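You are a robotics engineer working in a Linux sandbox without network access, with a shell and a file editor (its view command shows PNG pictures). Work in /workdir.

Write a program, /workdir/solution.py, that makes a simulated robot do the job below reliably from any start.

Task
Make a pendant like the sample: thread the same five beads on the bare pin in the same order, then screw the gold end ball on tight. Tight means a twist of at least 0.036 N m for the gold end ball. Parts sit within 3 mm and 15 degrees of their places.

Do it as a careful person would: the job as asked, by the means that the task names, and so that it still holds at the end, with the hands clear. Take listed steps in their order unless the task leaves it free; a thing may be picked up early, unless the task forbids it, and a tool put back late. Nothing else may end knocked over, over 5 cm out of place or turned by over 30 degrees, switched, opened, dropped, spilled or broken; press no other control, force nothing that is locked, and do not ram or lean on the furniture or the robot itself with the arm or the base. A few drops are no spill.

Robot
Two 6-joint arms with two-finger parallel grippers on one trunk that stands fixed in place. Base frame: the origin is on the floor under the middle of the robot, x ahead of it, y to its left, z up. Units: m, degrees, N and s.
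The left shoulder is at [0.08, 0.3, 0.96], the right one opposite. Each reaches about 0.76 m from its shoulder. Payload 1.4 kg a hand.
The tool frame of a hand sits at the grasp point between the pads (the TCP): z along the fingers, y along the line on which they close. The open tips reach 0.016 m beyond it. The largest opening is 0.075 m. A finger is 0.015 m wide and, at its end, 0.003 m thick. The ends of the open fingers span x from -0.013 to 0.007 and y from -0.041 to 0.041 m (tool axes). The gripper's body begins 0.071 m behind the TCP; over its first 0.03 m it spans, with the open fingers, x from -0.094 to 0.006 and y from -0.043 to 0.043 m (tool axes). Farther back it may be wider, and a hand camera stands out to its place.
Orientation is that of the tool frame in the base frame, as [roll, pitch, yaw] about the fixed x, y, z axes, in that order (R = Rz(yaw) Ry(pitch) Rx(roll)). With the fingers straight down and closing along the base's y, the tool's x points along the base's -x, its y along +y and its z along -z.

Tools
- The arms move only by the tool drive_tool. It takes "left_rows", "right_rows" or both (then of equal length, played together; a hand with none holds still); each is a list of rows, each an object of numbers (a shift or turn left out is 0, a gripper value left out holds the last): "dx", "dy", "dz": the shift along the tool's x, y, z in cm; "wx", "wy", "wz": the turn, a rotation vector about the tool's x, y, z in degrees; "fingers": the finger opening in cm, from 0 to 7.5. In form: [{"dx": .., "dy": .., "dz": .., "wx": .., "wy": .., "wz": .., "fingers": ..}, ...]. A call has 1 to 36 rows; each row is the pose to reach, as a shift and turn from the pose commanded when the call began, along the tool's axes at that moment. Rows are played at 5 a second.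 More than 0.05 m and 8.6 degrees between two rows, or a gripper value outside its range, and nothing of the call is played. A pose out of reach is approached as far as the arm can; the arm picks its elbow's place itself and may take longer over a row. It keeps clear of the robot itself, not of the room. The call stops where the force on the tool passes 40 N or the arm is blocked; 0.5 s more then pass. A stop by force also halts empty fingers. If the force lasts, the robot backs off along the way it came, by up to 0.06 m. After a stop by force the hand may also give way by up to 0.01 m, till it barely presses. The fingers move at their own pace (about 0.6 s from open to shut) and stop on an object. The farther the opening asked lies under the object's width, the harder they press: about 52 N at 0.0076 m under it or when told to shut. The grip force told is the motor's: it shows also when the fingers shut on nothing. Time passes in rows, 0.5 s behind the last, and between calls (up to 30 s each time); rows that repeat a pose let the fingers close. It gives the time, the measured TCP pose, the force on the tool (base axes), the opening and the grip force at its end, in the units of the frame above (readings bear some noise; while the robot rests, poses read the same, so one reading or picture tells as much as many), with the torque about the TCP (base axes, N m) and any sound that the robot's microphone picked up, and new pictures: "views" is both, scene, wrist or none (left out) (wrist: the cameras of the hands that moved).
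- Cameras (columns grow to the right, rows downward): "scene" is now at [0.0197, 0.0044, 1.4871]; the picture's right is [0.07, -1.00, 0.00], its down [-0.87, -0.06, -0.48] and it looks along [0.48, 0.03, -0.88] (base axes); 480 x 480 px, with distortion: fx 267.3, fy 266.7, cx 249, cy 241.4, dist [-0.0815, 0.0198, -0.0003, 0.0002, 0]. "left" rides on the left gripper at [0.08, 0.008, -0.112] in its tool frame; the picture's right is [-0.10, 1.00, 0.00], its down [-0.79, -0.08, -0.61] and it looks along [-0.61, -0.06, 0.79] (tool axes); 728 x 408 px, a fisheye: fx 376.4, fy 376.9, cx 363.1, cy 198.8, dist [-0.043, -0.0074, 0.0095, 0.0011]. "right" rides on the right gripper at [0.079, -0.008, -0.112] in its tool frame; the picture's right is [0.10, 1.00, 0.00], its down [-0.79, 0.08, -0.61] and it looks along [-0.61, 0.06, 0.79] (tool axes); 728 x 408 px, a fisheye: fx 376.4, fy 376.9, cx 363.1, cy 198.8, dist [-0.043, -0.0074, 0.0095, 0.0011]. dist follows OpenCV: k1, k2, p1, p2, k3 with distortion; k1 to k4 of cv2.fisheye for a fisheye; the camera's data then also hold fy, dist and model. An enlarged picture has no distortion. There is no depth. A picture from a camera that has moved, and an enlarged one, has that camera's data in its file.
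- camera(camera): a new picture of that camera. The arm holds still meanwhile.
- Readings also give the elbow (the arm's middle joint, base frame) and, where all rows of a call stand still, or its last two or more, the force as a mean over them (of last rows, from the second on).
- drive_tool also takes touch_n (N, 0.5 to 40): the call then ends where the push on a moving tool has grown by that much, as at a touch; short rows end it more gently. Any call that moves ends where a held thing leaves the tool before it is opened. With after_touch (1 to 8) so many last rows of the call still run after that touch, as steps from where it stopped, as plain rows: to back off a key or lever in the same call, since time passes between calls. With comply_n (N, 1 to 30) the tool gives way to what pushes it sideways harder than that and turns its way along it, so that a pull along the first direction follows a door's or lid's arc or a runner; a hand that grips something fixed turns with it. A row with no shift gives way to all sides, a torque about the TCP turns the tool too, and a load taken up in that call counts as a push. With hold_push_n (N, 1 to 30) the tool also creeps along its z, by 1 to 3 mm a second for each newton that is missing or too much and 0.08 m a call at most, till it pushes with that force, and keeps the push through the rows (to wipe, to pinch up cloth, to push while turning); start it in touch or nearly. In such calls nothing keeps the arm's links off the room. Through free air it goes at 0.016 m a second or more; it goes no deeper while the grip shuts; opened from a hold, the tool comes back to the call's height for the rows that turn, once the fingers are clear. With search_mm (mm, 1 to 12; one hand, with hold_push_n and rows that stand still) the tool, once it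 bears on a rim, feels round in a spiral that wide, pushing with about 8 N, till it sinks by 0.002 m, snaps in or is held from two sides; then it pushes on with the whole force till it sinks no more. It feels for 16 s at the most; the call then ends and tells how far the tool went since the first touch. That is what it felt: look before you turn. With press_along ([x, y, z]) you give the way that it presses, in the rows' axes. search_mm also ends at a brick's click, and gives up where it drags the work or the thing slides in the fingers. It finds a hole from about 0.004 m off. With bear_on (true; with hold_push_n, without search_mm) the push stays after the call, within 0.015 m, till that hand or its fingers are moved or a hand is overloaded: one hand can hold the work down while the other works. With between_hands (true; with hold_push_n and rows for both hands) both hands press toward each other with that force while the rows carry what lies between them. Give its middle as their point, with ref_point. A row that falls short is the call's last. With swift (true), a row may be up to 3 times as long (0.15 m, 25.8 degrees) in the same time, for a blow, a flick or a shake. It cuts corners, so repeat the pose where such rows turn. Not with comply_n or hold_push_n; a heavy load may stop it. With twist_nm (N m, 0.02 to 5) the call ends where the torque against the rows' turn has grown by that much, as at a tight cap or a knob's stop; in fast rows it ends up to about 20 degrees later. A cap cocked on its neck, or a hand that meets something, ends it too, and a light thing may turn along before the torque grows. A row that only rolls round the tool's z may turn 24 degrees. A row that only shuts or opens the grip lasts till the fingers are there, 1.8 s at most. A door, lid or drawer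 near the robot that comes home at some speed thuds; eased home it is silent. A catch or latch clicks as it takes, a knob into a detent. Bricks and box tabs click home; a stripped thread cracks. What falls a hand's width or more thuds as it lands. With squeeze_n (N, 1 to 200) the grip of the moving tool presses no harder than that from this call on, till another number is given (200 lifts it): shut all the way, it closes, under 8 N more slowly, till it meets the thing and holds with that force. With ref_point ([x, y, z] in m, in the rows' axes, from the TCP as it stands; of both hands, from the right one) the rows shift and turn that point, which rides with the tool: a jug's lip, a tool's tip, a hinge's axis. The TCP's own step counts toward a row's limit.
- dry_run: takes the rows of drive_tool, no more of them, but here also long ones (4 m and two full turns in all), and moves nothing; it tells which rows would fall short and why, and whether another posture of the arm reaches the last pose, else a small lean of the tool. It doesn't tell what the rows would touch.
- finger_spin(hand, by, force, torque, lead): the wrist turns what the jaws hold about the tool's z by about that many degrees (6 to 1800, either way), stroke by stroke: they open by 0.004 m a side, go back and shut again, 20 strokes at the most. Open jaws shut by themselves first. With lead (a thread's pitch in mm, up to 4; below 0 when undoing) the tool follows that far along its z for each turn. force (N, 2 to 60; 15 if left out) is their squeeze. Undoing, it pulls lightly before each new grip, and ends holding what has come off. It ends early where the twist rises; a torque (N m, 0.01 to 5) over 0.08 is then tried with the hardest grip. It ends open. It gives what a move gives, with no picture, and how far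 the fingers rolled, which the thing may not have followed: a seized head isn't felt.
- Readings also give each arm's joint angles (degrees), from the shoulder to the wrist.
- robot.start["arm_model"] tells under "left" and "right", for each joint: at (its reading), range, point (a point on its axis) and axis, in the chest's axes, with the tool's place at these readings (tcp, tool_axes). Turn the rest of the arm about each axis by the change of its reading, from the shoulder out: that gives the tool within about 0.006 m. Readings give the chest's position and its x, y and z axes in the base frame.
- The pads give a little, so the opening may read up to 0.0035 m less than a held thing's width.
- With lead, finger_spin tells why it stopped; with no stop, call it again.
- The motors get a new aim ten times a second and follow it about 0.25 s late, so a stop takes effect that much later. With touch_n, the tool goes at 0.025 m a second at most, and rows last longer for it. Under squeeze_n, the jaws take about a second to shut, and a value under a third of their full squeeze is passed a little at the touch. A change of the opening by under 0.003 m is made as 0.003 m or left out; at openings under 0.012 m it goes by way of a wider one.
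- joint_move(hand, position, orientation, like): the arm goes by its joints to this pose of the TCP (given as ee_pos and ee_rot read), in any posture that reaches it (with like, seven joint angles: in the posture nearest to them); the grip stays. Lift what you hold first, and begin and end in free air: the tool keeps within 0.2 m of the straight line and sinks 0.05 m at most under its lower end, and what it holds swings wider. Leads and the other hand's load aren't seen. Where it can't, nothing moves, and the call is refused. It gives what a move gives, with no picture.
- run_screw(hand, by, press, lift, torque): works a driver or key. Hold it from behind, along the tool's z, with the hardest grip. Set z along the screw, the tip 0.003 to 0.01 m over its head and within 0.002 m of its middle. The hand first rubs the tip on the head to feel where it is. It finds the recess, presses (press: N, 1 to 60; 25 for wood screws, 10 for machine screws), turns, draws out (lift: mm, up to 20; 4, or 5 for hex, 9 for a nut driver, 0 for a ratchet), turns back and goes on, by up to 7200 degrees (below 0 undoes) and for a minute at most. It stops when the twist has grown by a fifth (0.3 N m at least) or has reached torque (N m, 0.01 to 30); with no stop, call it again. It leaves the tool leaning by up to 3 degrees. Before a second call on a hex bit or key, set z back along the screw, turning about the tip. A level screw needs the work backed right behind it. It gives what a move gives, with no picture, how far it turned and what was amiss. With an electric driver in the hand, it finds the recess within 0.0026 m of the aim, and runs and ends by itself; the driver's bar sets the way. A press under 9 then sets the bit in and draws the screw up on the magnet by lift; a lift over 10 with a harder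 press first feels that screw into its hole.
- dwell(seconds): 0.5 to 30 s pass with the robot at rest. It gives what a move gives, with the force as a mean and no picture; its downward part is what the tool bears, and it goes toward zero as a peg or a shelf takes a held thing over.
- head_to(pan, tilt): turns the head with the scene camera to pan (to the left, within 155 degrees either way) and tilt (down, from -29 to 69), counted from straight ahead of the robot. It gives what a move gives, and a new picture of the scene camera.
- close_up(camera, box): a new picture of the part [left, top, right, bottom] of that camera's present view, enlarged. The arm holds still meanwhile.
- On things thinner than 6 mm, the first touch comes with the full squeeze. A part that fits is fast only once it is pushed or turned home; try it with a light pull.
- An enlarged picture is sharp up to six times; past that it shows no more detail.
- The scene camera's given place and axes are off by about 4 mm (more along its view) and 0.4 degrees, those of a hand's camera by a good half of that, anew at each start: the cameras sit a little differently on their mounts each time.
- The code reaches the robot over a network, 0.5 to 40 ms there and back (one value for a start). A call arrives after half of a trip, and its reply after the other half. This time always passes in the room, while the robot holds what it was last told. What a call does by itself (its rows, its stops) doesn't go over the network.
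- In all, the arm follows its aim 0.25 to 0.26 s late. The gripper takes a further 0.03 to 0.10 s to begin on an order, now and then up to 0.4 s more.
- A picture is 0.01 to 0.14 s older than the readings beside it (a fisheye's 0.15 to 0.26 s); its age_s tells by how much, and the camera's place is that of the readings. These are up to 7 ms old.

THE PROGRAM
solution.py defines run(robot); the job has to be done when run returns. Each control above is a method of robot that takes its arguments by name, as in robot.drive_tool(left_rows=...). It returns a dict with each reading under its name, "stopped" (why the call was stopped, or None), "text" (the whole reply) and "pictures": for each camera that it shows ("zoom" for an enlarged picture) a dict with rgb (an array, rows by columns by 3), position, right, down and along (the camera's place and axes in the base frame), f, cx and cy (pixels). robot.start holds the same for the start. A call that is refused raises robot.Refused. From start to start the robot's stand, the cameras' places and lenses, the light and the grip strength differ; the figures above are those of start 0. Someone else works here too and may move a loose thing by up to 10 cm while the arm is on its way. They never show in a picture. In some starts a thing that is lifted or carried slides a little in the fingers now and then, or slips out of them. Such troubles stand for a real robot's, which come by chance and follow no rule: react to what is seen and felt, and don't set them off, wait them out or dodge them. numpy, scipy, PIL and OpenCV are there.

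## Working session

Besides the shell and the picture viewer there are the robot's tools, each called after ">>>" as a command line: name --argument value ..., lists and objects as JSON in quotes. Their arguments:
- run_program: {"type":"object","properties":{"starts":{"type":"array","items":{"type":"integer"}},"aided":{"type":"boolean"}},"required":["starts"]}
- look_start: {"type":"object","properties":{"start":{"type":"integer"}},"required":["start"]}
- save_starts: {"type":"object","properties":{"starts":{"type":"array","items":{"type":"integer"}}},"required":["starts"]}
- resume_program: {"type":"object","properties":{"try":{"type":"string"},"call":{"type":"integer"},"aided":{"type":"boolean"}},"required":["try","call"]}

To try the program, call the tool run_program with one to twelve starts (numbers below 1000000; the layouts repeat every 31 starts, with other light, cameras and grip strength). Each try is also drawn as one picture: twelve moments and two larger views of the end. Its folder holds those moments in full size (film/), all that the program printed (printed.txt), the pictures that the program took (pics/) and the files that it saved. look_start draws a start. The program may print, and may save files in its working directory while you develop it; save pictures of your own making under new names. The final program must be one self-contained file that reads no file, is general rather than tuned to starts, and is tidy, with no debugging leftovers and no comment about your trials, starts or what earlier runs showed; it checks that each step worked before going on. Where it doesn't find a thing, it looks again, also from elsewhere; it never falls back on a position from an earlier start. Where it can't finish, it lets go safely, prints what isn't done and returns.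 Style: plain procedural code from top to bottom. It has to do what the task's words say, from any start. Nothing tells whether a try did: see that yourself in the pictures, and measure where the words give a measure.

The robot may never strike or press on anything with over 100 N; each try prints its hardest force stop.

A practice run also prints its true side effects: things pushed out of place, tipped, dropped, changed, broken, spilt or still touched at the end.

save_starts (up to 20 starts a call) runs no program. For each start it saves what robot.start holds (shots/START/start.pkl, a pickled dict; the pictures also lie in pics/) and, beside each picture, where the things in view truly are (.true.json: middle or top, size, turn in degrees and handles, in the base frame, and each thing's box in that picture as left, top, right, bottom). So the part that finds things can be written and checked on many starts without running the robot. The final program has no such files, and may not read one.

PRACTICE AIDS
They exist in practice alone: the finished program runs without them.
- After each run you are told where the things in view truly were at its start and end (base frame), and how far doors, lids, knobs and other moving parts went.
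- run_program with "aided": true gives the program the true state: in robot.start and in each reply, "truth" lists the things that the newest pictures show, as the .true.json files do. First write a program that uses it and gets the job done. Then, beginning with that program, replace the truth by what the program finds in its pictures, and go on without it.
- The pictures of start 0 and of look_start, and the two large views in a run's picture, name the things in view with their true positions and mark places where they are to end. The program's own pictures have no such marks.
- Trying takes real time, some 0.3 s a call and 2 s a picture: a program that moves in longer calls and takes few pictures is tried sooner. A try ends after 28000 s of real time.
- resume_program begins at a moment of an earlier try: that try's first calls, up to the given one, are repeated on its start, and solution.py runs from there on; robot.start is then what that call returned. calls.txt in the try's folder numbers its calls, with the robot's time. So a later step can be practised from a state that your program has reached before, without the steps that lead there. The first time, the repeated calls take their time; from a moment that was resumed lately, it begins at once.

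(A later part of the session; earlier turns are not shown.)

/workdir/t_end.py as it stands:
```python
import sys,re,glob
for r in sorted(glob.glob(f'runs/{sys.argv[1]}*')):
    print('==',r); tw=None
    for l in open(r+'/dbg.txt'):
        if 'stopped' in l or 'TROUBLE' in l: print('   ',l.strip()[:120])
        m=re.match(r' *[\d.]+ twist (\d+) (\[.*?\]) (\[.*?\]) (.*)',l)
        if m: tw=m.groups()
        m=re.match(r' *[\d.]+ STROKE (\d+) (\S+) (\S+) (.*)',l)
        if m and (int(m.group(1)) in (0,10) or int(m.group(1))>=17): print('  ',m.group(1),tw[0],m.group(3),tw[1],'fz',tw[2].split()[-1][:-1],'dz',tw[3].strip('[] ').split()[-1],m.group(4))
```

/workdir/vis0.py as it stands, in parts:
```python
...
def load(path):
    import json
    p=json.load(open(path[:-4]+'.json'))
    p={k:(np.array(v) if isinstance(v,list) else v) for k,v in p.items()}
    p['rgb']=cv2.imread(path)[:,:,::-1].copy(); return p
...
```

>>> run_program --starts '[714256,217013,3101,3138,3168,3195]' --aided true

```text
start 714256: the program ran to its end; ended at 1205 s after 757 calls; force stops 0; side effects: none; picture: runs/066_start714256/film.png
truly, at the start (base frame, m): green glass bead middle [0.555, 0.11, 0.824], turned -90.0 degrees; fluted silver bead middle [0.475, -0.11, 0.823], turned -90.0 degrees; white pearl bead middle [0.48, 0.155, 0.825], turned -90.0 degrees; pink glass bead middle [0.555, 0.155, 0.824], turned -90.0 degrees; black glass bead middle [0.48, 0.065, 0.823], turned -90.0 degrees; gold end ball middle [0.475, -0.155, 0.826], turned -90.0 degrees; blue glass bead middle [0.48, 0.11, 0.824], turned -90.0 degrees; sample pendant middle [0.575, -0.135, 0.861], turned -90.0 degrees; red glass bead middle [0.475, -0.065, 0.823], turned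 -90.0 degrees; packing drawer middle [0.603, 0.25, 0.699], slid to 0.0 (shut 0.0, open 0.28); bare pendant pin middle [0.525, 0.0, 0.857], turned -90.0 degrees; bead board middle [0.525, 0.0, 0.816], turned -90.0 degrees; terminal enter key middle [0.701, -0.174, 0.827], slid to -0.0 (shut 0.0, open 0.002); terminal zero key middle [0.701, -0.15, 0.827], slid to -0.0 (shut 0.0, open 0.002); terminal nine key middle [0.722, -0.174, 0.827], slid to -0.0 (shut 0.0, open 0.002); terminal clear key middle [0.701, -0.126, 0.827], slid to -0.0 (shut 0.0, open 0.002)
truly, at the end (base frame, m): green glass bead middle [0.527, 0.0, 0.841], turned -128.0 degrees; fluted silver bead middle [0.527, 0.0, 0.851], turned -129.0 degrees; white pearl bead middle [0.527, 0.0, 0.862], turned -166.0 degrees; pink glass bead middle [0.527, -0.001, 0.874], turned 134.0 degrees; black glass bead middle [0.527, 0.0, 0.884], turned -29.0 degrees; gold end ball middle [0.527, 0.0, 0.895], turned 8.0 degrees; blue glass bead middle [0.483, 0.111, 0.824], turned -91.0 degrees; sample pendant middle [0.575, -0.135, 0.861], turned -91.0 degrees; red glass bead middle [0.476, -0.064, 0.823], turned -91.0 degrees; packing drawer middle [0.603, 0.25, 0.699], slid to 0.0 (shut 0.0, open 0.28)
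truly, parts that move: packing drawer slides from 0 (shut) to 280 (open) mm: 0 at the start, 0 to 0 on the way, 0 at the end; terminal enter key slides from 0 (shut) to 2 (open) mm: -0 at the start, -0 to -0 on the way, -0 at the end; terminal zero key slides from 0 (shut) to 2 (open) mm: -0 at the start, -0 to -0 on the way, -0 at the end; terminal nine key slides from 0 (shut) to 2 (open) mm: -0 at the start, -0 to -0 on the way, -0 at the end; terminal clear key slides from 0 (shut) to 2 (open) mm: -0 at the start, -0 to -0 on the way, -0 at the end; terminal eight key slides from 0 (shut) to 2 (open) mm: -0 at the start, -0 to -0 on the way, -0 at the end; terminal seven key slides from 0 (shut) to 2 (open) mm: -0 at the start, -0 to -0 on the way, -0 at the end; pink ring box lid turns from 0 (shut) to 100 (open) degrees: -0 at the start, -0 to -0 on the way, -0 at the end
The gold ball holds against a twist of 0.10 N m.
Done: green, silver, white, pink, black and the gold ball, screwed tight.

start 217013: the program ran to its end; ended at 825 s after 546 calls; force stops 0; side effects: none; picture: runs/066_start217013/film.png
truly, at the start (base frame, m): green glass bead middle [0.505, 0.01, 0.824], turned -90.0 degrees; fluted silver bead middle [0.425, -0.21, 0.823], turned -90.0 degrees; white pearl bead middle [0.43, 0.055, 0.825], turned -90.0 degrees; pink glass bead middle [0.505, 0.055, 0.824], turned -90.0 degrees; black glass bead middle [0.43, -0.035, 0.823], turned -90.0 degrees; gold end ball middle [0.425, -0.255, 0.826], turned -90.0 degrees; sample pendant middle [0.525, -0.235, 0.861], turned -90.0 degrees; red glass bead middle [0.425, -0.165, 0.823], turned -90.0 degrees; bare pendant pin middle [0.475, -0.1, 0.857], turned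 -90.0 degrees; bead board middle [0.475, -0.1, 0.816], turned -90.0 degrees; terminal enter key middle [0.651, -0.274, 0.827], slid to -0.0 (shut 0.0, open 0.002); terminal zero key middle [0.651, -0.25, 0.827], slid to -0.0 (shut 0.0, open 0.002); terminal clear key middle [0.651, -0.226, 0.827], slid to -0.0 (shut 0.0, open 0.002); terminal nine key middle [0.672, -0.274, 0.827], slid to -0.0 (shut 0.0, open 0.002); terminal eight key middle [0.672, -0.25, 0.827], slid to -0.0 (shut 0.0, open 0.002); packing drawer middle [0.553, 0.15, 0.699], slid to 0.0 (shut 0.0, open 0.28)
truly, at the end (base frame, m): green glass bead middle [0.475, -0.1, 0.841], turned -105.0 degrees; fluted silver bead middle [0.475, -0.099, 0.851], turned -73.0 degrees; white pearl bead middle [0.476, -0.099, 0.862], turned -134.0 degrees; pink glass bead middle [0.476, -0.099, 0.874], turned -134.0 degrees; black glass bead middle [0.476, -0.1, 0.884], turned 20.0 degrees; gold end ball middle [0.476, -0.1, 0.895], turned 5.0 degrees; sample pendant middle [0.525, -0.235, 0.861], turned -90.0 degrees; red glass bead middle [0.426, -0.165, 0.823], turned -90.0 degrees; bare pendant pin middle [0.476, -0.1, 0.857], turned -92.0 degrees; bead board middle [0.476, -0.1, 0.816], turned -90.0 degrees; terminal enter key middle [0.651, -0.274, 0.827], slid to -0.0 (shut 0.0, open 0.002); terminal zero key middle [0.651, -0.25, 0.827], slid to -0.0 (shut 0.0, open 0.002); terminal nine key middle [0.672, -0.274, 0.827], slid to -0.0 (shut 0.0, open 0.002); terminal clear key middle [0.651, -0.226, 0.827], slid to -0.0 (shut 0.0, open 0.002); terminal eight key middle [0.672, -0.25, 0.827], slid to -0.0 (shut 0.0, open 0.002); terminal six key middle [0.693, -0.274, 0.827], slid to -0.0 (shut 0.0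, open 0.002)
truly, parts that move: terminal enter key slides from 0 (shut) to 2 (open) mm: -0 at the start, -0 to -0 on the way, -0 at the end; terminal zero key slides from 0 (shut) to 2 (open) mm: -0 at the start, -0 to -0 on the way, -0 at the end; terminal clear key slides from 0 (shut) to 2 (open) mm: -0 at the start, -0 to -0 on the way, -0 at the end; terminal nine key slides from 0 (shut) to 2 (open) mm: -0 at the start, -0 to -0 on the way, -0 at the end; terminal eight key slides from 0 (shut) to 2 (open) mm: -0 at the start, -0 to -0 on the way, -0 at the end; packing drawer slides from 0 (shut) to 280 (open) mm: 0 at the start, 0 to 0 on the way, 0 at the end; terminal seven key slides from 0 (shut) to 2 (open) mm: -0 at the start, -0 to -0 on the way, -0 at the end; pink ring box lid turns from 0 (shut) to 100 (open) degrees: -0 at the start, -0 to -0 on the way, -0 at the end
The gold ball holds against a twist of 0.12 N m.
Done: green, silver, white, pink, black and the gold ball, screwed tight.

start 3101: the program ran to its end; ended at 951 s after 620 calls; force stops 0; side effects: none; picture: runs/066_start3101/film.png
truly, at the start (base frame, m): green glass bead middle [0.505, 0.16, 0.824], turned -90.0 degrees; fluted silver bead middle [0.425, -0.06, 0.823], turned -90.0 degrees; white pearl bead middle [0.43, 0.205, 0.825], turned -90.0 degrees; pink glass bead middle [0.505, 0.205, 0.824], turned -90.0 degrees; black glass bead middle [0.43, 0.115, 0.823], turned -90.0 degrees; gold end ball middle [0.425, -0.105, 0.826], turned -90.0 degrees; blue glass bead middle [0.43, 0.16, 0.824], turned -90.0 degrees; packing drawer middle [0.553, 0.3, 0.699], slid to 0.0 (shut 0.0, open 0.28); sample pendant middle [0.525, -0.085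, 0.861], turned -90.0 degrees; bare pendant pin middle [0.475, 0.05, 0.857], turned -90.0 degrees; bead board middle [0.475, 0.05, 0.816], turned -90.0 degrees; red glass bead middle [0.425, -0.015, 0.823], turned -90.0 degrees; terminal enter key middle [0.651, -0.124, 0.827], slid to -0.0 (shut 0.0, open 0.002); terminal zero key middle [0.651, -0.1, 0.827], slid to -0.0 (shut 0.0, open 0.002); terminal nine key middle [0.672, -0.124, 0.827], slid to -0.0 (shut 0.0, open 0.002); terminal clear key middle [0.651, -0.076, 0.827], slid to -0.0 (shut 0.0, open 0.002)
truly, at the end (base frame, m): green glass bead middle [0.476, 0.05, 0.841], turned -105.0 degrees; fluted silver bead middle [0.476, 0.051, 0.851], turned -89.0 degrees; white pearl bead middle [0.476, 0.051, 0.862], turned -147.0 degrees; pink glass bead middle [0.476, 0.051, 0.874], turned -147.0 degrees; black glass bead middle [0.477, 0.051, 0.884], turned -170.0 degrees; gold end ball middle [0.476, 0.051, 0.895], turned -4.0 degrees; blue glass bead middle [0.433, 0.161, 0.824], turned -90.0 degrees; packing drawer middle [0.553, 0.3, 0.699], slid to 0.0 (shut 0.0, open 0.28); sample pendant middle [0.525, -0.085, 0.861], turned -90.0 degrees; bare pendant pin middle [0.476, 0.051, 0.857], turned -92.0 degrees; red glass bead middle [0.426, -0.014, 0.823], turned -90.0 degrees; bead board middle [0.476, 0.05, 0.816], turned -90.0 degrees; terminal enter key middle [0.651, -0.124, 0.827], slid to -0.0 (shut 0.0, open 0.002)
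truly, parts that move: packing drawer slides from 0 (shut) to 280 (open) mm: 0 at the start, 0 to 0 on the way, 0 at the end; terminal enter key slides from 0 (shut) to 2 (open) mm: -0 at the start, -0 to -0 on the way, -0 at the end; terminal zero key slides from 0 (shut) to 2 (open) mm: -0 at the start, -0 to -0 on the way, -0 at the end; terminal nine key slides from 0 (shut) to 2 (open) mm: -0 at the start, -0 to -0 on the way, -0 at the end; terminal clear key slides from 0 (shut) to 2 (open) mm: -0 at the start, -0 to -0 on the way, -0 at the end; terminal eight key slides from 0 (shut) to 2 (open) mm: -0 at the start, -0 to -0 on the way, -0 at the end; terminal six key slides from 0 (shut) to 2 (open) mm: -0 at the start, -0 to -0 on the way, -0 at the end; terminal seven key slides from 0 (shut) to 2 (open) mm: -0 at the start, -0 to -0 on the way, -0 at the end
The gold ball holds against a twist of 0.12 N m.
Done: green, silver, white, pink, black and the gold ball, screwed tight.

start 3138: the program ran to its end; ended at 1024 s after 657 calls; force stops 0; side effects: none; picture: runs/066_start3138/film.png
truly, at the start (base frame, m): green glass bead middle [0.555, 0.11, 0.824], turned -90.0 degrees; fluted silver bead middle [0.475, -0.11, 0.823], turned -90.0 degrees; white pearl bead middle [0.48, 0.155, 0.825], turned -90.0 degrees; pink glass bead middle [0.555, 0.155, 0.824], turned -90.0 degrees; black glass bead middle [0.48, 0.065, 0.823], turned -90.0 degrees; gold end ball middle [0.475, -0.155, 0.826], turned -90.0 degrees; blue glass bead middle [0.48, 0.11, 0.824], turned -90.0 degrees; sample pendant middle [0.575, -0.135, 0.861], turned -90.0 degrees; red glass bead middle [0.475, -0.065, 0.823], turned -90.0 degrees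; packing drawer middle [0.603, 0.25, 0.699], slid to 0.0 (shut 0.0, open 0.28); bare pendant pin middle [0.525, 0.0, 0.857], turned -90.0 degrees; bead board middle [0.525, 0.0, 0.816], turned -90.0 degrees; terminal enter key middle [0.701, -0.174, 0.827], slid to -0.0 (shut 0.0, open 0.002); terminal zero key middle [0.701, -0.15, 0.827], slid to -0.0 (shut 0.0, open 0.002); terminal clear key middle [0.701, -0.126, 0.827], slid to -0.0 (shut 0.0, open 0.002); terminal eight key middle [0.722, -0.15, 0.827], slid to -0.0 (shut 0.0, open 0.002)
truly, at the end (base frame, m): green glass bead middle [0.526, 0.001, 0.841], turned -104.0 degrees; fluted silver bead middle [0.526, 0.001, 0.851], turned -97.0 degrees; white pearl bead middle [0.526, 0.001, 0.862], turned -114.0 degrees; pink glass bead middle [0.526, 0.001, 0.874], turned -130.0 degrees; black glass bead middle [0.526, 0.0, 0.884], turned -178.0 degrees; gold end ball middle [0.526, 0.0, 0.895], turned 0.0 degrees; blue glass bead middle [0.482, 0.111, 0.824], turned -90.0 degrees; sample pendant middle [0.575, -0.135, 0.861], turned -90.0 degrees; red glass bead middle [0.476, -0.064, 0.823], turned -90.0 degrees; packing drawer middle [0.603, 0.25, 0.699], slid to 0.0 (shut 0.0, open 0.28)
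truly, parts that move: packing drawer slides from 0 (shut) to 280 (open) mm: 0 at the start, 0 to 0 on the way, 0 at the end; terminal enter key slides from 0 (shut) to 2 (open) mm: -0 at the start, -0 to -0 on the way, -0 at the end; terminal zero key slides from 0 (shut) to 2 (open) mm: -0 at the start, -0 to -0 on the way, -0 at the end; terminal clear key slides from 0 (shut) to 2 (open) mm: -0 at the start, -0 to -0 on the way, -0 at the end; terminal eight key slides from 0 (shut) to 2 (open) mm: -0 at the start, -0 to -0 on the way, -0 at the end; terminal seven key slides from 0 (shut) to 2 (open) mm: -0 at the start, -0 to -0 on the way, -0 at the end; pink ring box lid turns from 0 (shut) to 100 (open) degrees: -0 at the start, -0 to -0 on the way, -0 at the end; terminal nine key slides from 0 (shut) to 2 (open) mm: -0 at the start, -0 to -0 on the way, -0 at the end
The gold ball holds against a twist of 0.12 N m.
Done: green, silver, white, pink, black and the gold ball, screwed tight.

start 3168: the program ran to its end; ended at 1114 s after 705 calls; force stops 0; side effects: none; picture: runs/066_start3168/film.png
truly, at the start (base frame, m): green glass bead middle [0.405, 0.06, 0.824], turned -90.0 degrees; fluted silver bead middle [0.325, -0.16, 0.823], turned -90.0 degrees; white pearl bead middle [0.33, 0.105, 0.825], turned -90.0 degrees; pink glass bead middle [0.405, 0.105, 0.824], turned -90.0 degrees; black glass bead middle [0.33, 0.015, 0.823], turned -90.0 degrees; gold end ball middle [0.325, -0.205, 0.826], turned -90.0 degrees; sample pendant middle [0.425, -0.185, 0.861], turned -90.0 degrees; terminal enter key middle [0.551, -0.224, 0.827], slid to -0.0 (shut 0.0, open 0.002); terminal zero key middle [0.551, -0.2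, 0.827], slid to -0.0 (shut 0.0, open 0.002); terminal nine key middle [0.572, -0.224, 0.827], slid to -0.0 (shut 0.0, open 0.002); terminal clear key middle [0.551, -0.176, 0.827], slid to -0.0 (shut 0.0, open 0.002); terminal eight key middle [0.572, -0.2, 0.827], slid to -0.0 (shut 0.0, open 0.002); red glass bead middle [0.325, -0.115, 0.823], turned -90.0 degrees; terminal six key middle [0.593, -0.224, 0.827], slid to -0.0 (shut 0.0, open 0.002); packing drawer middle [0.453, 0.2, 0.699], slid to 0.0 (shut 0.0, open 0.28); terminal seven key middle [0.572, -0.176, 0.827], slid to -0.0 (shut 0.0, open 0.002)
truly, at the end (base frame, m): green glass bead middle [0.376, -0.05, 0.841], turned 91.0 degrees; fluted silver bead middle [0.377, -0.049, 0.851], turned 68.0 degrees; white pearl bead middle [0.377, -0.049, 0.862], turned 32.0 degrees; pink glass bead middle [0.377, -0.049, 0.874], turned -77.0 degrees; black glass bead middle [0.376, -0.049, 0.884], turned 31.0 degrees; gold end ball middle [0.376, -0.049, 0.895], turned -80.0 degrees; sample pendant middle [0.426, -0.184, 0.861], turned -90.0 degrees; terminal enter key middle [0.551, -0.224, 0.827], slid to -0.0 (shut 0.0, open 0.002); red glass bead middle [0.326, -0.114, 0.823], turned -90.0 degrees; terminal zero key middle [0.551, -0.2, 0.827], slid to -0.0 (shut 0.0, open 0.002); terminal nine key middle [0.572, -0.224, 0.827], slid to -0.0 (shut 0.0, open 0.002); terminal eight key middle [0.572, -0.2, 0.827], slid to -0.0 (shut 0.0, open 0.002); terminal clear key middle [0.551, -0.176, 0.827], slid to -0.0 (shut 0.0, open 0.002); terminal six key middle [0.593, -0.224, 0.827], slid to -0.0 (shut 0.0, open 0.002); terminal seven key middle [0.572, -0.176, 0.827], slid to -0.0 (shut 0.0, open 0.002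); terminal five key middle [0.593, -0.2, 0.827], slid to -0.0 (shut 0.0, open 0.002)
truly, parts that move: terminal enter key slides from 0 (shut) to 2 (open) mm: -0 at the start, -0 to -0 on the way, -0 at the end; terminal zero key slides from 0 (shut) to 2 (open) mm: -0 at the start, -0 to -0 on the way, -0 at the end; terminal nine key slides from 0 (shut) to 2 (open) mm: -0 at the start, -0 to -0 on the way, -0 at the end; terminal clear key slides from 0 (shut) to 2 (open) mm: -0 at the start, -0 to -0 on the way, -0 at the end; terminal eight key slides from 0 (shut) to 2 (open) mm: -0 at the start, -0 to -0 on the way, -0 at the end; terminal six key slides from 0 (shut) to 2 (open) mm: -0 at the start, -0 to -0 on the way, -0 at the end; packing drawer slides from 0 (shut) to 280 (open) mm: 0 at the start, 0 to 0 on the way, 0 at the end; terminal seven key slides from 0 (shut) to 2 (open) mm: -0 at the start, -0 to -0 on the way, -0 at the end
The gold ball holds against a twist of 0.10 N m.
Done: green, silver, white, pink, black and the gold ball, screwed tight.

start 3195: the program ran to its end; ended at 955 s after 608 calls; force stops 0; side effects: none; picture: runs/066_start3195/film.png
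truly, at the start (base frame, m): green glass bead middle [0.455, 0.16, 0.824], turned -90.0 degrees; fluted silver bead middle [0.375, -0.06, 0.823], turned -90.0 degrees; white pearl bead middle [0.38, 0.205, 0.825], turned -90.0 degrees; pink glass bead middle [0.455, 0.205, 0.824], turned -90.0 degrees; black glass bead middle [0.38, 0.115, 0.823], turned -90.0 degrees; gold end ball middle [0.375, -0.105, 0.826], turned -90.0 degrees; blue glass bead middle [0.38, 0.16, 0.824], turned -90.0 degrees; packing drawer middle [0.503, 0.3, 0.699], slid to 0.0 (shut 0.0, open 0.28); sample pendant middle [0.475, -0.085, 0.861], turned -90.0 degrees; bare pendant pin middle [0.425, 0.05, 0.857], turned -90.0 degrees; bead board middle [0.425, 0.05, 0.816], turned -90.0 degrees; terminal enter key middle [0.601, -0.124, 0.827], slid to -0.0 (shut 0.0, open 0.002); terminal zero key middle [0.601, -0.1, 0.827], slid to -0.0 (shut 0.0, open 0.002); terminal nine key middle [0.622, -0.124, 0.827], slid to -0.0 (shut 0.0, open 0.002); red glass bead middle [0.375, -0.015, 0.823], turned -90.0 degrees; terminal eight key middle [0.622, -0.1, 0.827], slid to -0.0 (shut 0.0, open 0.002)
truly, at the end (base frame, m): green glass bead middle [0.425, 0.051, 0.841], turned -108.0 degrees; fluted silver bead middle [0.426, 0.051, 0.851], turned -92.0 degrees; white pearl bead middle [0.426, 0.051, 0.862], turned -128.0 degrees; pink glass bead middle [0.425, 0.051, 0.874], turned -156.0 degrees; black glass bead middle [0.426, 0.051, 0.884], turned 138.0 degrees; gold end ball middle [0.426, 0.05, 0.895], turned -6.0 degrees; blue glass bead middle [0.382, 0.161, 0.824], turned -90.0 degrees; packing drawer middle [0.503, 0.3, 0.699], slid to 0.0 (shut 0.0, open 0.28); sample pendant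 middle [0.475, -0.085, 0.861], turned -90.0 degrees; bare pendant pin middle [0.426, 0.05, 0.857], turned -92.0 degrees; bead board middle [0.426, 0.05, 0.816], turned -90.0 degrees; terminal enter key middle [0.601, -0.124, 0.827], slid to -0.0 (shut 0.0, open 0.002); red glass bead middle [0.376, -0.014, 0.823], turned -90.0 degrees; terminal nine key middle [0.622, -0.124, 0.827], slid to -0.0 (shut 0.0, open 0.002); terminal zero key middle [0.601, -0.1, 0.827], slid to -0.0 (shut 0.0, open 0.002); terminal six key middle [0.643, -0.124, 0.827], slid to -0.0 (shut 0.0, open 0.002)
truly, parts that move: packing drawer slides from 0 (shut) to 280 (open) mm: 0 at the start, 0 to 0 on the way, 0 at the end; terminal enter key slides from 0 (shut) to 2 (open) mm: -0 at the start, -0 to -0 on the way, -0 at the end; terminal zero key slides from 0 (shut) to 2 (open) mm: -0 at the start, -0 to -0 on the way, -0 at the end; terminal nine key slides from 0 (shut) to 2 (open) mm: -0 at the start, -0 to -0 on the way, -0 at the end; terminal eight key slides from 0 (shut) to 2 (open) mm: -0 at the start, -0 to -0 on the way, -0 at the end; terminal six key slides from 0 (shut) to 2 (open) mm: -0 at the start, -0 to -0 on the way, -0 at the end; terminal clear key slides from 0 (shut) to 2 (open) mm: -0 at the start, -0 to -0 on the way, -0 at the end; terminal five key slides from 0 (shut) to 2 (open) mm: -0 at the start, -0 to -0 on the way, -0 at the end
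The gold ball holds against a twist of 0.12 N m.
Done: green, silver, white, pink, black and the gold ball, screwed tight.
```

```bash
cd /workdir && python3 t_end.py 066 | cut -c1-170
```

```text
== runs/066_start217013
   0 10 -154 [-0.03, 0.02, -0.01, 0.04, 0.03] fz 0.5 dz -0.42 ([0, 0, 2], 0)
   10 30 135 [-0.01, -0.01, 0.05, 0.03, 0.03] fz -0.5 dz -4.17 ([0, 0, 1], 0)
   17 35 -58 [-0.04, 0.01, 0.06, 0.04, 0.03] fz 0.2 dz -5.12 ([0, 0, 0], 0)
   18 35 -133 [-0.02, 0.01, 0.06, 0.05, 0.13] fz 0.2 dz -5.25 ([0, 0, -1], 0)
   19 35 149 [-0.02, 0.05, 0.03, 0.05, 0.07] fz 0.9 dz -6.15 ([0, 0, -1], 0)
   20 35 104 [-0.02, 0.11, 0.03, 0.14, 0.19] fz 0.3 dz -5.26 ([0, 0, -1], 0)
   21 35 27 [-0.01, 0.08, 0.04, 0.05, 0.03] fz 0.5 dz -7.49 ([0, 0, -1], 0)
   22 35 5 [0.0, 0.02, 0.19, 0.18, 0.14] fz 0.1 dz -7.37 ([0, 0, -1], 0)
   23 35 5 [-0.03, 0.18, 0.18, 0.14, 0.17] fz 0.6 dz -4.88 ([1, 0, -1], 0)
   24 35 5 [0.02, 0.12, 0.2, 0.14, 0.18] fz 0.5 dz -5.87 ([1, 0, -1], 0)
== runs/066_start3101
   0 10 -161 [-0.06, 0.01, 0.01, 0.05, 0.03] fz 0.2 dz 0.16 ([0, 0, 2], 0)
   10 30 125 [0.0, 0.05, 0.04, 0.06, 0.03] fz -0.5 dz -1.25 ([0, 0, 1], 0)
   17 35 -66 [0.0, 0.04, 0.06, 0.06, 0.03] fz 1.5 dz -4.05 ([0, 0, 0], 0)
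   18 35 -144 [0.0, 0.05, 0.05, 0.1, 0.14] fz 0.5 dz -4.66 ([0, 0, -1], 0)
   19 35 138 [-0.01, 0.07, 0.07, 0.02, 0.07] fz 0.4 dz -7.14 ([0, 0, -1], 0)
   20 35 61 [-0.03, 0.06, 0.04, 0.07, 0.07] fz -0.1 dz -7.61 ([0, 0, -1], 0)
   21 35 22 [0.02, 0.09, 0.11, 0.19, 0.15] fz 0.7 dz -5.5 ([1, 0, -1], 0)
   22 35 -4 [0.02, 0.08, 0.1, 0.13, 0.16] fz 0.8 dz -5.48 ([1, 0, -1], 0)
   23 35 -4 [-0.01, 0.19, 0.21, 0.19, 0.25] fz -0.9 dz -3.82 ([1, 0, -1], 0)
   24 35 -4 [0.01, 0.17, 0.22, 0.17, 0.19] fz 0.1 dz -5.8 ([1, 0, -1], 0)
   25 35 -4 [-0.03, 0.18, 0.25, 0.15, 0.26] fz -0.3 dz -5.97 ([1, 1, -1], 0)
== runs/066_start3138
   0 10 -160 [-0.01, 0.04, 0.07, 0.01, 0.07] fz -0.9 dz 0.35 ([0, 0, 2], 0)
   10 30 134 [0.02, 0.05, 0.04, 0.02, 0.08] fz -1.3 dz -3.06 ([0, 0, 1], 0)
   17 35 -58 [0.01, 0.05, 0.01, 0.03, 0.04] fz -0.5 dz -5.04 ([0, 0, 0], 0)
   18 35 -135 [-0.01, 0.05, 0.07, 0.11, 0.1] fz 0.8 dz -4.39 ([0, 0, -1], 0)
   19 35 166 [-0.01, 0.06, 0.11, 0.16, 0.22] fz 0.5 dz -3.35 ([0, 0, -1], 0)
   20 35 135 [0.02, 0.21, 0.21, 0.08, 0.18] fz -0.1 dz -3.05 ([0, 0, -1], 0)
   21 35 88 [0.03, 0.04, 0.18, 0.07, 0.18] fz 0.0 dz -4.05 ([0, 0, -1], 0)
   22 35 48 [0.01, 0.09, 0.13, 0.22, 0.18] fz 0.2 dz -4.84 ([0, 0, -1], 0)
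   23 35 16 [-0.03, 0.02, 0.05, 0.17, 0.15] fz -1.1 dz -4.71 ([0, 0, -1], 0)
   24 35 0 [0.01, 0.17, 0.14, 0.24, 0.22] fz 0.0 dz -3.48 ([0, 0, -1], 0)
   25 35 0 [-0.02, 0.23, 0.16, 0.26, 0.22] fz 0.2 dz -4.76 ([1, 0, -1], 0)
    987.5    stopped right stopped in row 5 (right hand): the held thing left the tool; the commanded pose is now the measur
   26 35 2 [0.03, 0.27, 0.09, 0.15] fz 2.4 dz -6.46 ([2, 0, -1], 1)
   26 35 0 [0.0, 0.26, 0.15, 0.24, 0.2] fz -0.2 dz -4.27 ([1, 0, -1], 0)
== runs/066_start3168
   0 10 -158 [0.0, 0.05, 0.09, 0.06, 0.04] fz 1.6 dz -1.29 ([0, 0, 2], 0)
   10 30 131 [-0.03, 0.03, 0.04, 0.04, 0.06] fz -0.5 dz -4.86 ([0, 0, 1], 0)
   17 35 -60 [0.01, 0.05, 0.03, 0.05, 0.06] fz 0.8 dz -6.3 ([0, 0, 0], 0)
   18 35 -136 [-0.02, 0.07, 0.06, 0.06, 0.03] fz 0.6 dz -7.97 ([0, 0, -1], 0)
   19 35 146 [-0.01, 0.05, 0.04, 0.09, 0.04] fz 1.4 dz -7.12 ([1, 0, -1], 0)
   20 35 68 [-0.01, 0.1, 0.1, 0.13, 0.04] fz 1.6 dz -7.95 ([0, 0, -1], 0)
   21 35 -10 [0.0, 0.07, 0.05, 0.12, 0.11] fz 0.0 dz -7.44 ([1, 0, -1], 0)
   22 35 -80 [0.01, 0.13, 0.08, 0.12, 0.18] fz -0.7 dz -9.05 ([1, 0, -1], 0)
   23 35 -80 [0.03, 0.13, 0.16, 0.2, 0.16] fz 1.1 dz -7.55 ([1, 0, -1], 0)
   24 35 -80 [-0.03, 0.14, 0.17, 0.23, 0.14] fz 0.7 dz -7.89 ([1, 0, -1], 0)
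   25 35 -80 [0.02, 0.17, 0.11, 0.18, 0.21] fz -0.1 dz -8.73 ([1, 0, -1], 0)
   26 35 -80 [0.0, 0.22, 0.15, 0.2, 0.16] fz -0.2 dz -7.94 ([1, 0, -1], 0)
   27 35 -80 [0.0, 0.22, 0.11, 0.28, 0.18] fz 0.0 dz -8.34 ([1, 0, -1], 0)
   28 35 -80 [0.0, 0.22, 0.13, 0.25, 0.14] fz 0.2 dz -8.53 ([1, 0, -1], 0)
   29 35 -80 [-0.04, 0.26, 0.15, 0.28, 0.15] fz 0.7 dz -6.51 ([1, 0, -1], 0)
   30 35 -80 [-0.02, 0.22, 0.2, 0.22, 0.11] fz 1.3 dz -7.07 ([1, 1, -1], 0)
   31 35 -80 [-0.02, 0.16, 0.14, 0.18, 0.16] fz 0.2 dz -8.74 ([1, 1, -1], 0)
   32 35 -80 [-0.01, 0.18, 0.21, 0.18, 0.21] fz -0.8 dz -7.77 ([1, 1, -1], 0)
   33 35 -80 [-0.04, 0.24, 0.13, 0.22, 0.17] fz 0.4 dz -7.51 ([1, 1, -1], 0)
== runs/066_start3195
   0 10 -157 [0.0, -0.01, 0.09, 0.05, 0.05] fz -0.5 dz 0.76 ([0, 0, 2], 0)
   10 30 131 [0.0, 0.06, 0.02, 0.04, 0.03] fz 0.2 dz -2.12 ([0, 0, 1], 0)
   17 35 -62 [0.01, 0.05, 0.03, 0.04, 0.08] fz 0.9 dz -3.63 ([0, 0, 0], 0)
   18 35 -140 [-0.02, 0.05, 0.09, 0.06, 0.18] fz 0.2 dz -4.54 ([0, 0, -1], 0)
   19 35 154 [-0.01, 0.04, 0.14, 0.05, 0.04] fz 0.1 dz -5.6 ([0, 0, -1], 0)
   20 35 75 [-0.04, 0.08, 0.07, 0.06, 0.04] fz -0.2 dz -4.86 ([0, 0, -1], 0)
   21 35 29 [-0.03, 0.09, 0.09, 0.14, 0.16] fz -0.4 dz -4.01 ([0, 0, -1], 0)
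   22 35 -5 [-0.02, 0.05, 0.25, 0.16, 0.25] fz 0.0 dz -4.93 ([0, 0, -1], 0)
   23 35 -5 [-0.01, 0.24, 0.19, 0.14, 0.23] fz 0.1 dz -5.59 ([1, 0, -1], 0)
   24 35 -6 [-0.03, 0.15, 0.28, 0.15, 0.22] fz -0.6 dz -5.27 ([1, 0, -1], 0)
== runs/066_start714256
   0 10 -161 [-0.01, 0.05, 0.04, 0.09, 0.04] fz 0.0 dz -0.59 ([0, 0, 2], 0)
   10 30 129 [0.02, 0.03, 0.06, 0.07, 0.03] fz 0.3 dz -2.54 ([0, 0, 1], 0)
   17 35 -63 [0.02, 0.03, 0.04, 0.03, 0.07] fz -0.4 dz -6.93 ([0, 0, 0], 0)
   18 35 -141 [0.0, 0.07, 0.05, 0.0, 0.05] fz 0.4 dz -6.66 ([0, 0, -1], 0)
   19 35 141 [0.0, 0.04, 0.02, 0.05, 0.08] fz -1.2 dz -6.73 ([0, 0, -1], 0)
   20 35 62 [-0.03, 0.08, 0.04, 0.07, 0.09] fz 0.6 dz -5.41 ([0, 0, -1], 0)
   21 35 8 [-0.06, 0.06, 0.06, 0.16, 0.11] fz 1.1 dz -6.12 ([0, 0, -1], 0)
   22 35 8 [0.0, 0.11, 0.1, 0.2, 0.1] fz -0.5 dz -8.23 ([0, 0, -1], 0)
   23 35 8 [0.0, 0.21, 0.2, 0.25, 0.19] fz -1.0 dz -3.86 ([0, 0, -1], 0)
   24 35 8 [0.02, 0.13, 0.18, 0.21, 0.22] fz -0.6 dz -7.72 ([0, 0, -1], 0)
   25 35 8 [0.02, 0.15, 0.11, 0.19, 0.09] fz 0.5 dz -4.82 ([0, 0, -1], 0)
   26 35 8 [-0.02, 0.2, 0.15, 0.21, 0.11] fz -0.5 dz -3.2 ([1, 0, -1], 0)
   27 35 8 [0.02, 0.2, 0.14, 0.19, 0.13] fz 0.5 dz -4.82 ([1, 0, -1], 0)
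   28 35 8 [0.0, 0.2, 0.09, 0.19, 0.04] fz -0.4 dz -6.89 ([1, 0, -1], 0)
   29 35 8 [0.01, 0.19, 0.1, 0.17, 0.09] fz 1.7 dz -3.11 ([1, 0, -1], 0)
   30 35 8 [0.0, 0.12, 0.1, 0.23, 0.14] fz -2.0 dz -7.33 ([1, 0, -1], 0)
   31 35 7 [-0.01, 0.18, 0.12, 0.22, 0.15] fz 0.7 dz -4.95 ([1, 0, -1], 0)
   32 35 8 [0.01, 0.18, 0.19, 0.22, 0.14] fz 0.5 dz -5.62 ([2, 0, -1], 0)
   33 35 8 [0.0, 0.18, 0.13, 0.13, 0.14] fz -1.3 dz -7.62 ([2, 0, -1], 0)
```

```bash
cd /workdir && ls runs/066_start3168 | head -20; ls runs/066_start3168/pics | tail -8; ls runs/066_start3168/pics | wc -l; cat src/x16.py; tail -5 runs/066_start3168/calls.txt; f=$(ls runs/066_start3168/pics/*.json | tail -30 | head -1); cat $f | head -c 1500
```

```text
calls.txt
d001_tip.jpg
d002_tip.jpg
d003_tip.jpg
d004_tip.jpg
d005_gold.jpg
d006_gold.jpg
d007_green.jpg
d008_pink.jpg
d009_blue.jpg
d010_red.jpg
d011_white.jpg
d012_gold.jpg
d013_silver.jpg
d014_black.jpg
d015_gold.jpg
d016_green.jpg
d017_pink.jpg
d018_blue.jpg
d019_red.jpg
757_zoom.json
757_zoom.png
758_zoom.json
758_zoom.png
759_zoom.json
759_zoom.png
760_zoom.json
760_zoom.png
430
def truth_of(name):
    for t in NOW.get('seen truth') or []:
        if name in t['name']: return ((np.array(t['centre'])-LAST['pin'])/MM).round().astype(int).tolist(),t.get('tilt')
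def store(name,**k):
    pickle.dump((ARMS,PLACES,BOARD,LAST,k),open(name+'.pkl','wb')); log('STORED',name)
def true_pin(robot):
    T={t['name']:np.array(t['centre']) for t in robot.start.get('truth',[])}
    if 'sample pendant' in T: return np.r_[T['sample pendant'][:2]-[0.05,-0.135],0.896]
    return np.r_[(PLACES['pin'][:2]/0.025).round()*0.025,0.896]
def yaw_of(name):
    for t in NOW.get('seen truth') or []:
        if name in t['name']: return int(t.get('yaw'))
701 1111.0 s head_to
702 1111.4 s close_up
703 1111.6 s close_up
704 1111.7 s close_up
705 1114.4 s close_up
{"position": [0.2353, -0.0388, 0.9499], "right": [-0.0391, 0.9991, 0.0112], "down": [0.2627, -0.0006, 0.9648], "along": [0.9641, 0.0407, -0.2625], "f": 2223.0, "cx": 420.0, "cy": 467.2, "age_s": 0.21}
```

```bash
cd /workdir && python3 -c "
import json,glob
f=sorted(glob.glob('shots/*/pics/*scene.true.json'))[0]
d=json.load(open(f))
for t in (d if isinstance(d,list) else d.get('things',d)):
    if any(k in t['name'] for k in ('gold','sample','bare','black')): print(t)
"; cat start0/pics/000_scene.json | head -c 1500; ls start0 start0/pics
```

```text
{'name': 'black glass bead', 'centre': [0.38, 0.065, 0.823], 'size': [0.014, 0.013, 0.009], 'yaw': -90.0, 'tilt': 0, 'foot_top_z': [0.819, 0.828]}
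{'name': 'gold end ball', 'centre': [0.375, -0.155, 0.826], 'size': [0.014, 0.014, 0.014], 'yaw': -90.0, 'tilt': 0, 'foot_top_z': [0.819, 0.832]}
{'name': 'sample pendant', 'centre': [0.475, -0.135, 0.861], 'size': [0.017, 0.016, 0.084], 'yaw': -90.0, 'tilt': 0, 'foot_top_z': [0.819, 0.903], 'box': [305, 202, 315, 219]}
{"position": [0.0197, 0.0044, 1.4871], "right": [0.0667, -0.9978, 0.0], "down": [-0.8744, -0.0585, -0.4817], "along": [0.4806, 0.0321, -0.8764], "f": 267.3, "cx": 249.0, "cy": 241.4, "fy": 266.7, "dist": [-0.0815, 0.0198, -0.0003, 0.0002, 0], "model": "radial", "age_s": 0.041}start0:
pics

start0/pics:
000_left.json
000_left.png
000_right.json
000_right.png
000_scene.json
000_scene.png
```

```bash
cd /workdir && grep " X " runs/065_start124012/dbg.txt | cut -c1-260; ls -d runs/023*; for r in runs/023*; do echo == $r; cat $r/printed.txt | cut -c1-220 | tail -45; done
```

```text
 662.5 X 35 31.7 deep 0 dz -5 105 85/0.03/f4.5/h-1.3/b-135,89 66/0.03/f4.6/h-1.0/b-135,89 46/0.06/f1.6/h-1.5/b-135,89 26/0.06/f1.2/h-2.6/b-135,89 end 26 -135 [89, 102] [80, 89] [69, 80] [56, 69]
 678.7 X 35 32.0 deep 0 dz -5 26 7/0.09/f2.2/h-3.1/b-138,89 -13/0.02/f2.7/h-2.9/b-139,89 -33/0.05/f0.7/h-3.6/b-140,89 -53/0.06/f-1.1/h-4.5/b-140,89 end -53 -140 [89, 102] [80, 89] [69, 80] [56, 69]
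 694.5 X 35 28.7 deep -2 dz -5 -53 -72/0.06/f3.9/h-0.7/b-143,89 -92/0.08/f5.3/h-0.0/b-143,89 -111/0.16/f1.0/h-0.8/b-144,89 -131/0.12/f1.6/h-2.0/b-145,89 end -130 -144 [89, 102] [80, 89] [69, 80] [56, 69]
 710.0 X 35 31.7 deep -2 dz -5 -129 -148/0.13/f2.8/h-1.2/b-146,89 -163/0.18/f2.5/h-1.1/b-147,89 -170/0.14/f1.7/h-1.5/b-147,89 -171/0.16/f-0.3/h-2.8/b-148,89 end -170 -147 [89, 102] [80, 89] [69, 80] [56, 69]
 728.4 X 35 30.9 deep -2 dz -5 -170 -172/0.09/f5.3/h1.0/b-148,89 -173/0.19/f5.3/h1.1/b-148,89 -175/0.18/f1.9/h0.5/b-149,89 -175/0.14/f2.1/h-0.8/b-149,89 end -173 -147 [89, 102] [80, 89] [69, 80] [56, 69]
 744.4 X 35 30.6 deep -2 dz -5 -173 -177/0.14/f3.5/h-0.8/b-150,89 -178/0.17/f2.6/h-0.5/b-151,89 180/0.17/f0.6/h-1.0/b-152,89 179/0.17/f0.5/h-2.2/b-152,89 end -180 -151 [89, 102] [80, 89] [69, 80] [56, 69]
 765.5 X 35 31.4 deep 3 dz -5 -180 161/0.09/f4.1/h-6.4/b-156,89 141/0.04/f4.5/h-6.0/b-157,89 121/0.09/f1.4/h-6.3/b-162,89 101/0.11/f0.3/h-7.5/b-163,89 end 102 -162 [89, 102] [80, 89] [69, 80] [56, 69]
 784.3 X 35 30.6 deep -2 dz -5 102 99/0.13/f4.2/h-1.0/b-165,89 98/0.18/f5.4/h-0.9/b-166,89 98/0.19/f-0.3/h-1.3/b-166,89 97/0.25/f-0.3/h-2.4/b-166,89 end 99 -165 [89, 102] [80, 89] [69, 80] [56, 69]
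 802.8 X 35 31.5 deep 3 dz -5 99 80/0.03/f3.1/h-6.2/b-166,88 60/0.04/f2.4/h-6.0/b-167,89 41/0.09/f-0.1/h-6.3/b-169,89 21/0.06/f1.1/h-7.4/b-171,88 end 21 -171 [89, 102] [80, 89] [69, 80] [56, 69]
 823.9 X 35 31.5 deep -2 dz -5 21 19/0.18/f3.7/h0.6/b-173,89 18/0.16/f2.4/h1.0/b-174,89 19/0.16/f0.5/h0.2/b-173,89 18/0.23/f0.4/h-0.8/b-174,89 end 20 -172 [89, 102] [80, 89] [69, 80] [56, 69]
 845.5 X 35 32.8 deep 5 dz -5 21 6/0.11/f3.2/h-8.0/b-174,88 5/0.15/f3.1/h-7.8/b-178,88 6/0.15/f1.0/h-7.9/b-179,88 5/0.15/f2.0/h-9.2/b175,89 end 7 176 [89, 102] [80, 89] [69, 80] [56, 69]
 861.2 X 35 31.1 deep -2 dz -5 7 6/0.11/f3.9/h-0.6/b175,89 5/0.18/f5.3/h-0.4/b175,89 5/0.25/f0.8/h-0.8/b175,89 5/0.19/f1.2/h-2.3/b175,89 end 7 176 [89, 102] [80, 89] [69, 80] [56, 69]
 882.4 X 35 30.4 deep 3 dz -5 8 6/0.15/f3.6/h-5.8/b176,88 5/0.24/f4.3/h-5.4/b174,88 6/0.13/f2.2/h-5.7/b174,89 6/0.14/f0.8/h-6.8/b174,89 end 7 175 [89, 102] [80, 89] [69, 80] [56, 69]
 898.2 X 35 32.9 deep 5 dz -5 7 6/0.10/f2.6/h-6.9/b173,88 5/0.24/f2.9/h-7.2/b170,88 6/0.16/f0.7/h-7.3/b168,88 5/0.17/f0.0/h-8.2/b167,88 end 7 168 [89, 102] [80, 89] [69, 80] [56, 69]
 914.2 X 35 30.4 deep 3 dz -5 7 6/0.13/f2.0/h-6.2/b165,89 5/0.18/f2.8/h-6.2/b164,88 6/0.15/f0.0/h-6.5/b163,89 5/0.14/f-0.5/h-7.4/b163,89 end 7 164 [89, 102] [80, 89] [69, 80] [56, 69]
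runs/023_start7
== runs/023_start7
```

```bash
cd /workdir && python3 -c "
import json,glob
for f in sorted(glob.glob('shots/*/pics/*.true.json'))[:9]:
  d=json.load(open(f))
  for t in (d if isinstance(d,list) else d.get('things',d)):
    if any(k in t['name'] for k in ('bare','board')): print(t)
" | sort | uniq | head; ls runs | tail -40
```

```text
{'name': 'bare pendant pin', 'centre': [0.475, 0.05, 0.857], 'size': [0.012, 0.012, 0.077], 'yaw': -90.0, 'tilt': 0, 'foot_top_z': [0.819, 0.896], 'box': [30, 220, 82, 293]}
{'name': 'bare pendant pin', 'centre': [0.475, 0.05, 0.857], 'size': [0.012, 0.012, 0.077], 'yaw': -90.0, 'tilt': 0, 'foot_top_z': [0.819, 0.896], 'box': [55, 258, 108, 335]}
{'name': 'bare pendant pin', 'centre': [0.475, 0.05, 0.857], 'size': [0.012, 0.012, 0.077], 'yaw': -90.0, 'tilt': 0, 'foot_top_z': [0.819, 0.896], 'box': [699, 225, 746, 287]}
{'name': 'bare pendant pin', 'centre': [0.475, 0.05, 0.857], 'size': [0.012, 0.012, 0.077], 'yaw': -90.0, 'tilt': 0, 'foot_top_z': [0.819, 0.896], 'box': [704, 224, 748, 291]}
{'name': 'bare pendant pin', 'centre': [0.475, 0.05, 0.857], 'size': [0.012, 0.012, 0.077], 'yaw': -90.0, 'tilt': 0, 'foot_top_z': [0.819, 0.896]}
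{'name': 'bead board', 'centre': [0.475, 0.05, 0.816], 'size': [0.38, 0.19, 0.033], 'yaw': -90.0, 'tilt': 0, 'foot_top_z': [0.8, 0.833], 'box': [-18, 88, 328, 347]}
{'name': 'bead board', 'centre': [0.475, 0.05, 0.816], 'size': [0.38, 0.19, 0.033], 'yaw': -90.0, 'tilt': 0, 'foot_top_z': [0.8, 0.833], 'box': [-40, 68, 306, 293]}
{'name': 'bead board', 'centre': [0.475, 0.05, 0.816], 'size': [0.38, 0.19, 0.033], 'yaw': -90.0, 'tilt': 0, 'foot_top_z': [0.8, 0.833], 'box': [148, 240, 280, 303]}
{'name': 'bead board', 'centre': [0.475, 0.05, 0.816], 'size': [0.38, 0.19, 0.033], 'yaw': -90.0, 'tilt': 0, 'foot_top_z': [0.8, 0.833], 'box': [202, 168, 315, 226]}
{'name': 'bead board', 'centre': [0.475, 0.05, 0.816], 'size': [0.38, 0.19, 0.033], 'yaw': -90.0, 'tilt': 0, 'foot_top_z': [0.8, 0.833], 'box': [541, 92, 768, 300]}
054_start318481
054_start403385
054_start471530
054_start533566
054_start608180
054_start714256
054_start775026
054_start868060
054_start951734
055_start124012
055_start217013
055_start714256
055_start868060
055_start951734
056_start951734
057_start951734
058_start714256
059_start124012
060_start124012
061_start217013
061_start3101
061_start3138
061_start3168
061_start3195
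061_start714256
062_start124012
063_start124012
064_start217013
064_start3101
064_start3138
064_start3168
064_start3195
064_start714256
065_start124012
066_start217013
066_start3101
066_start3138
066_start3168
066_start3195
066_start714256
```

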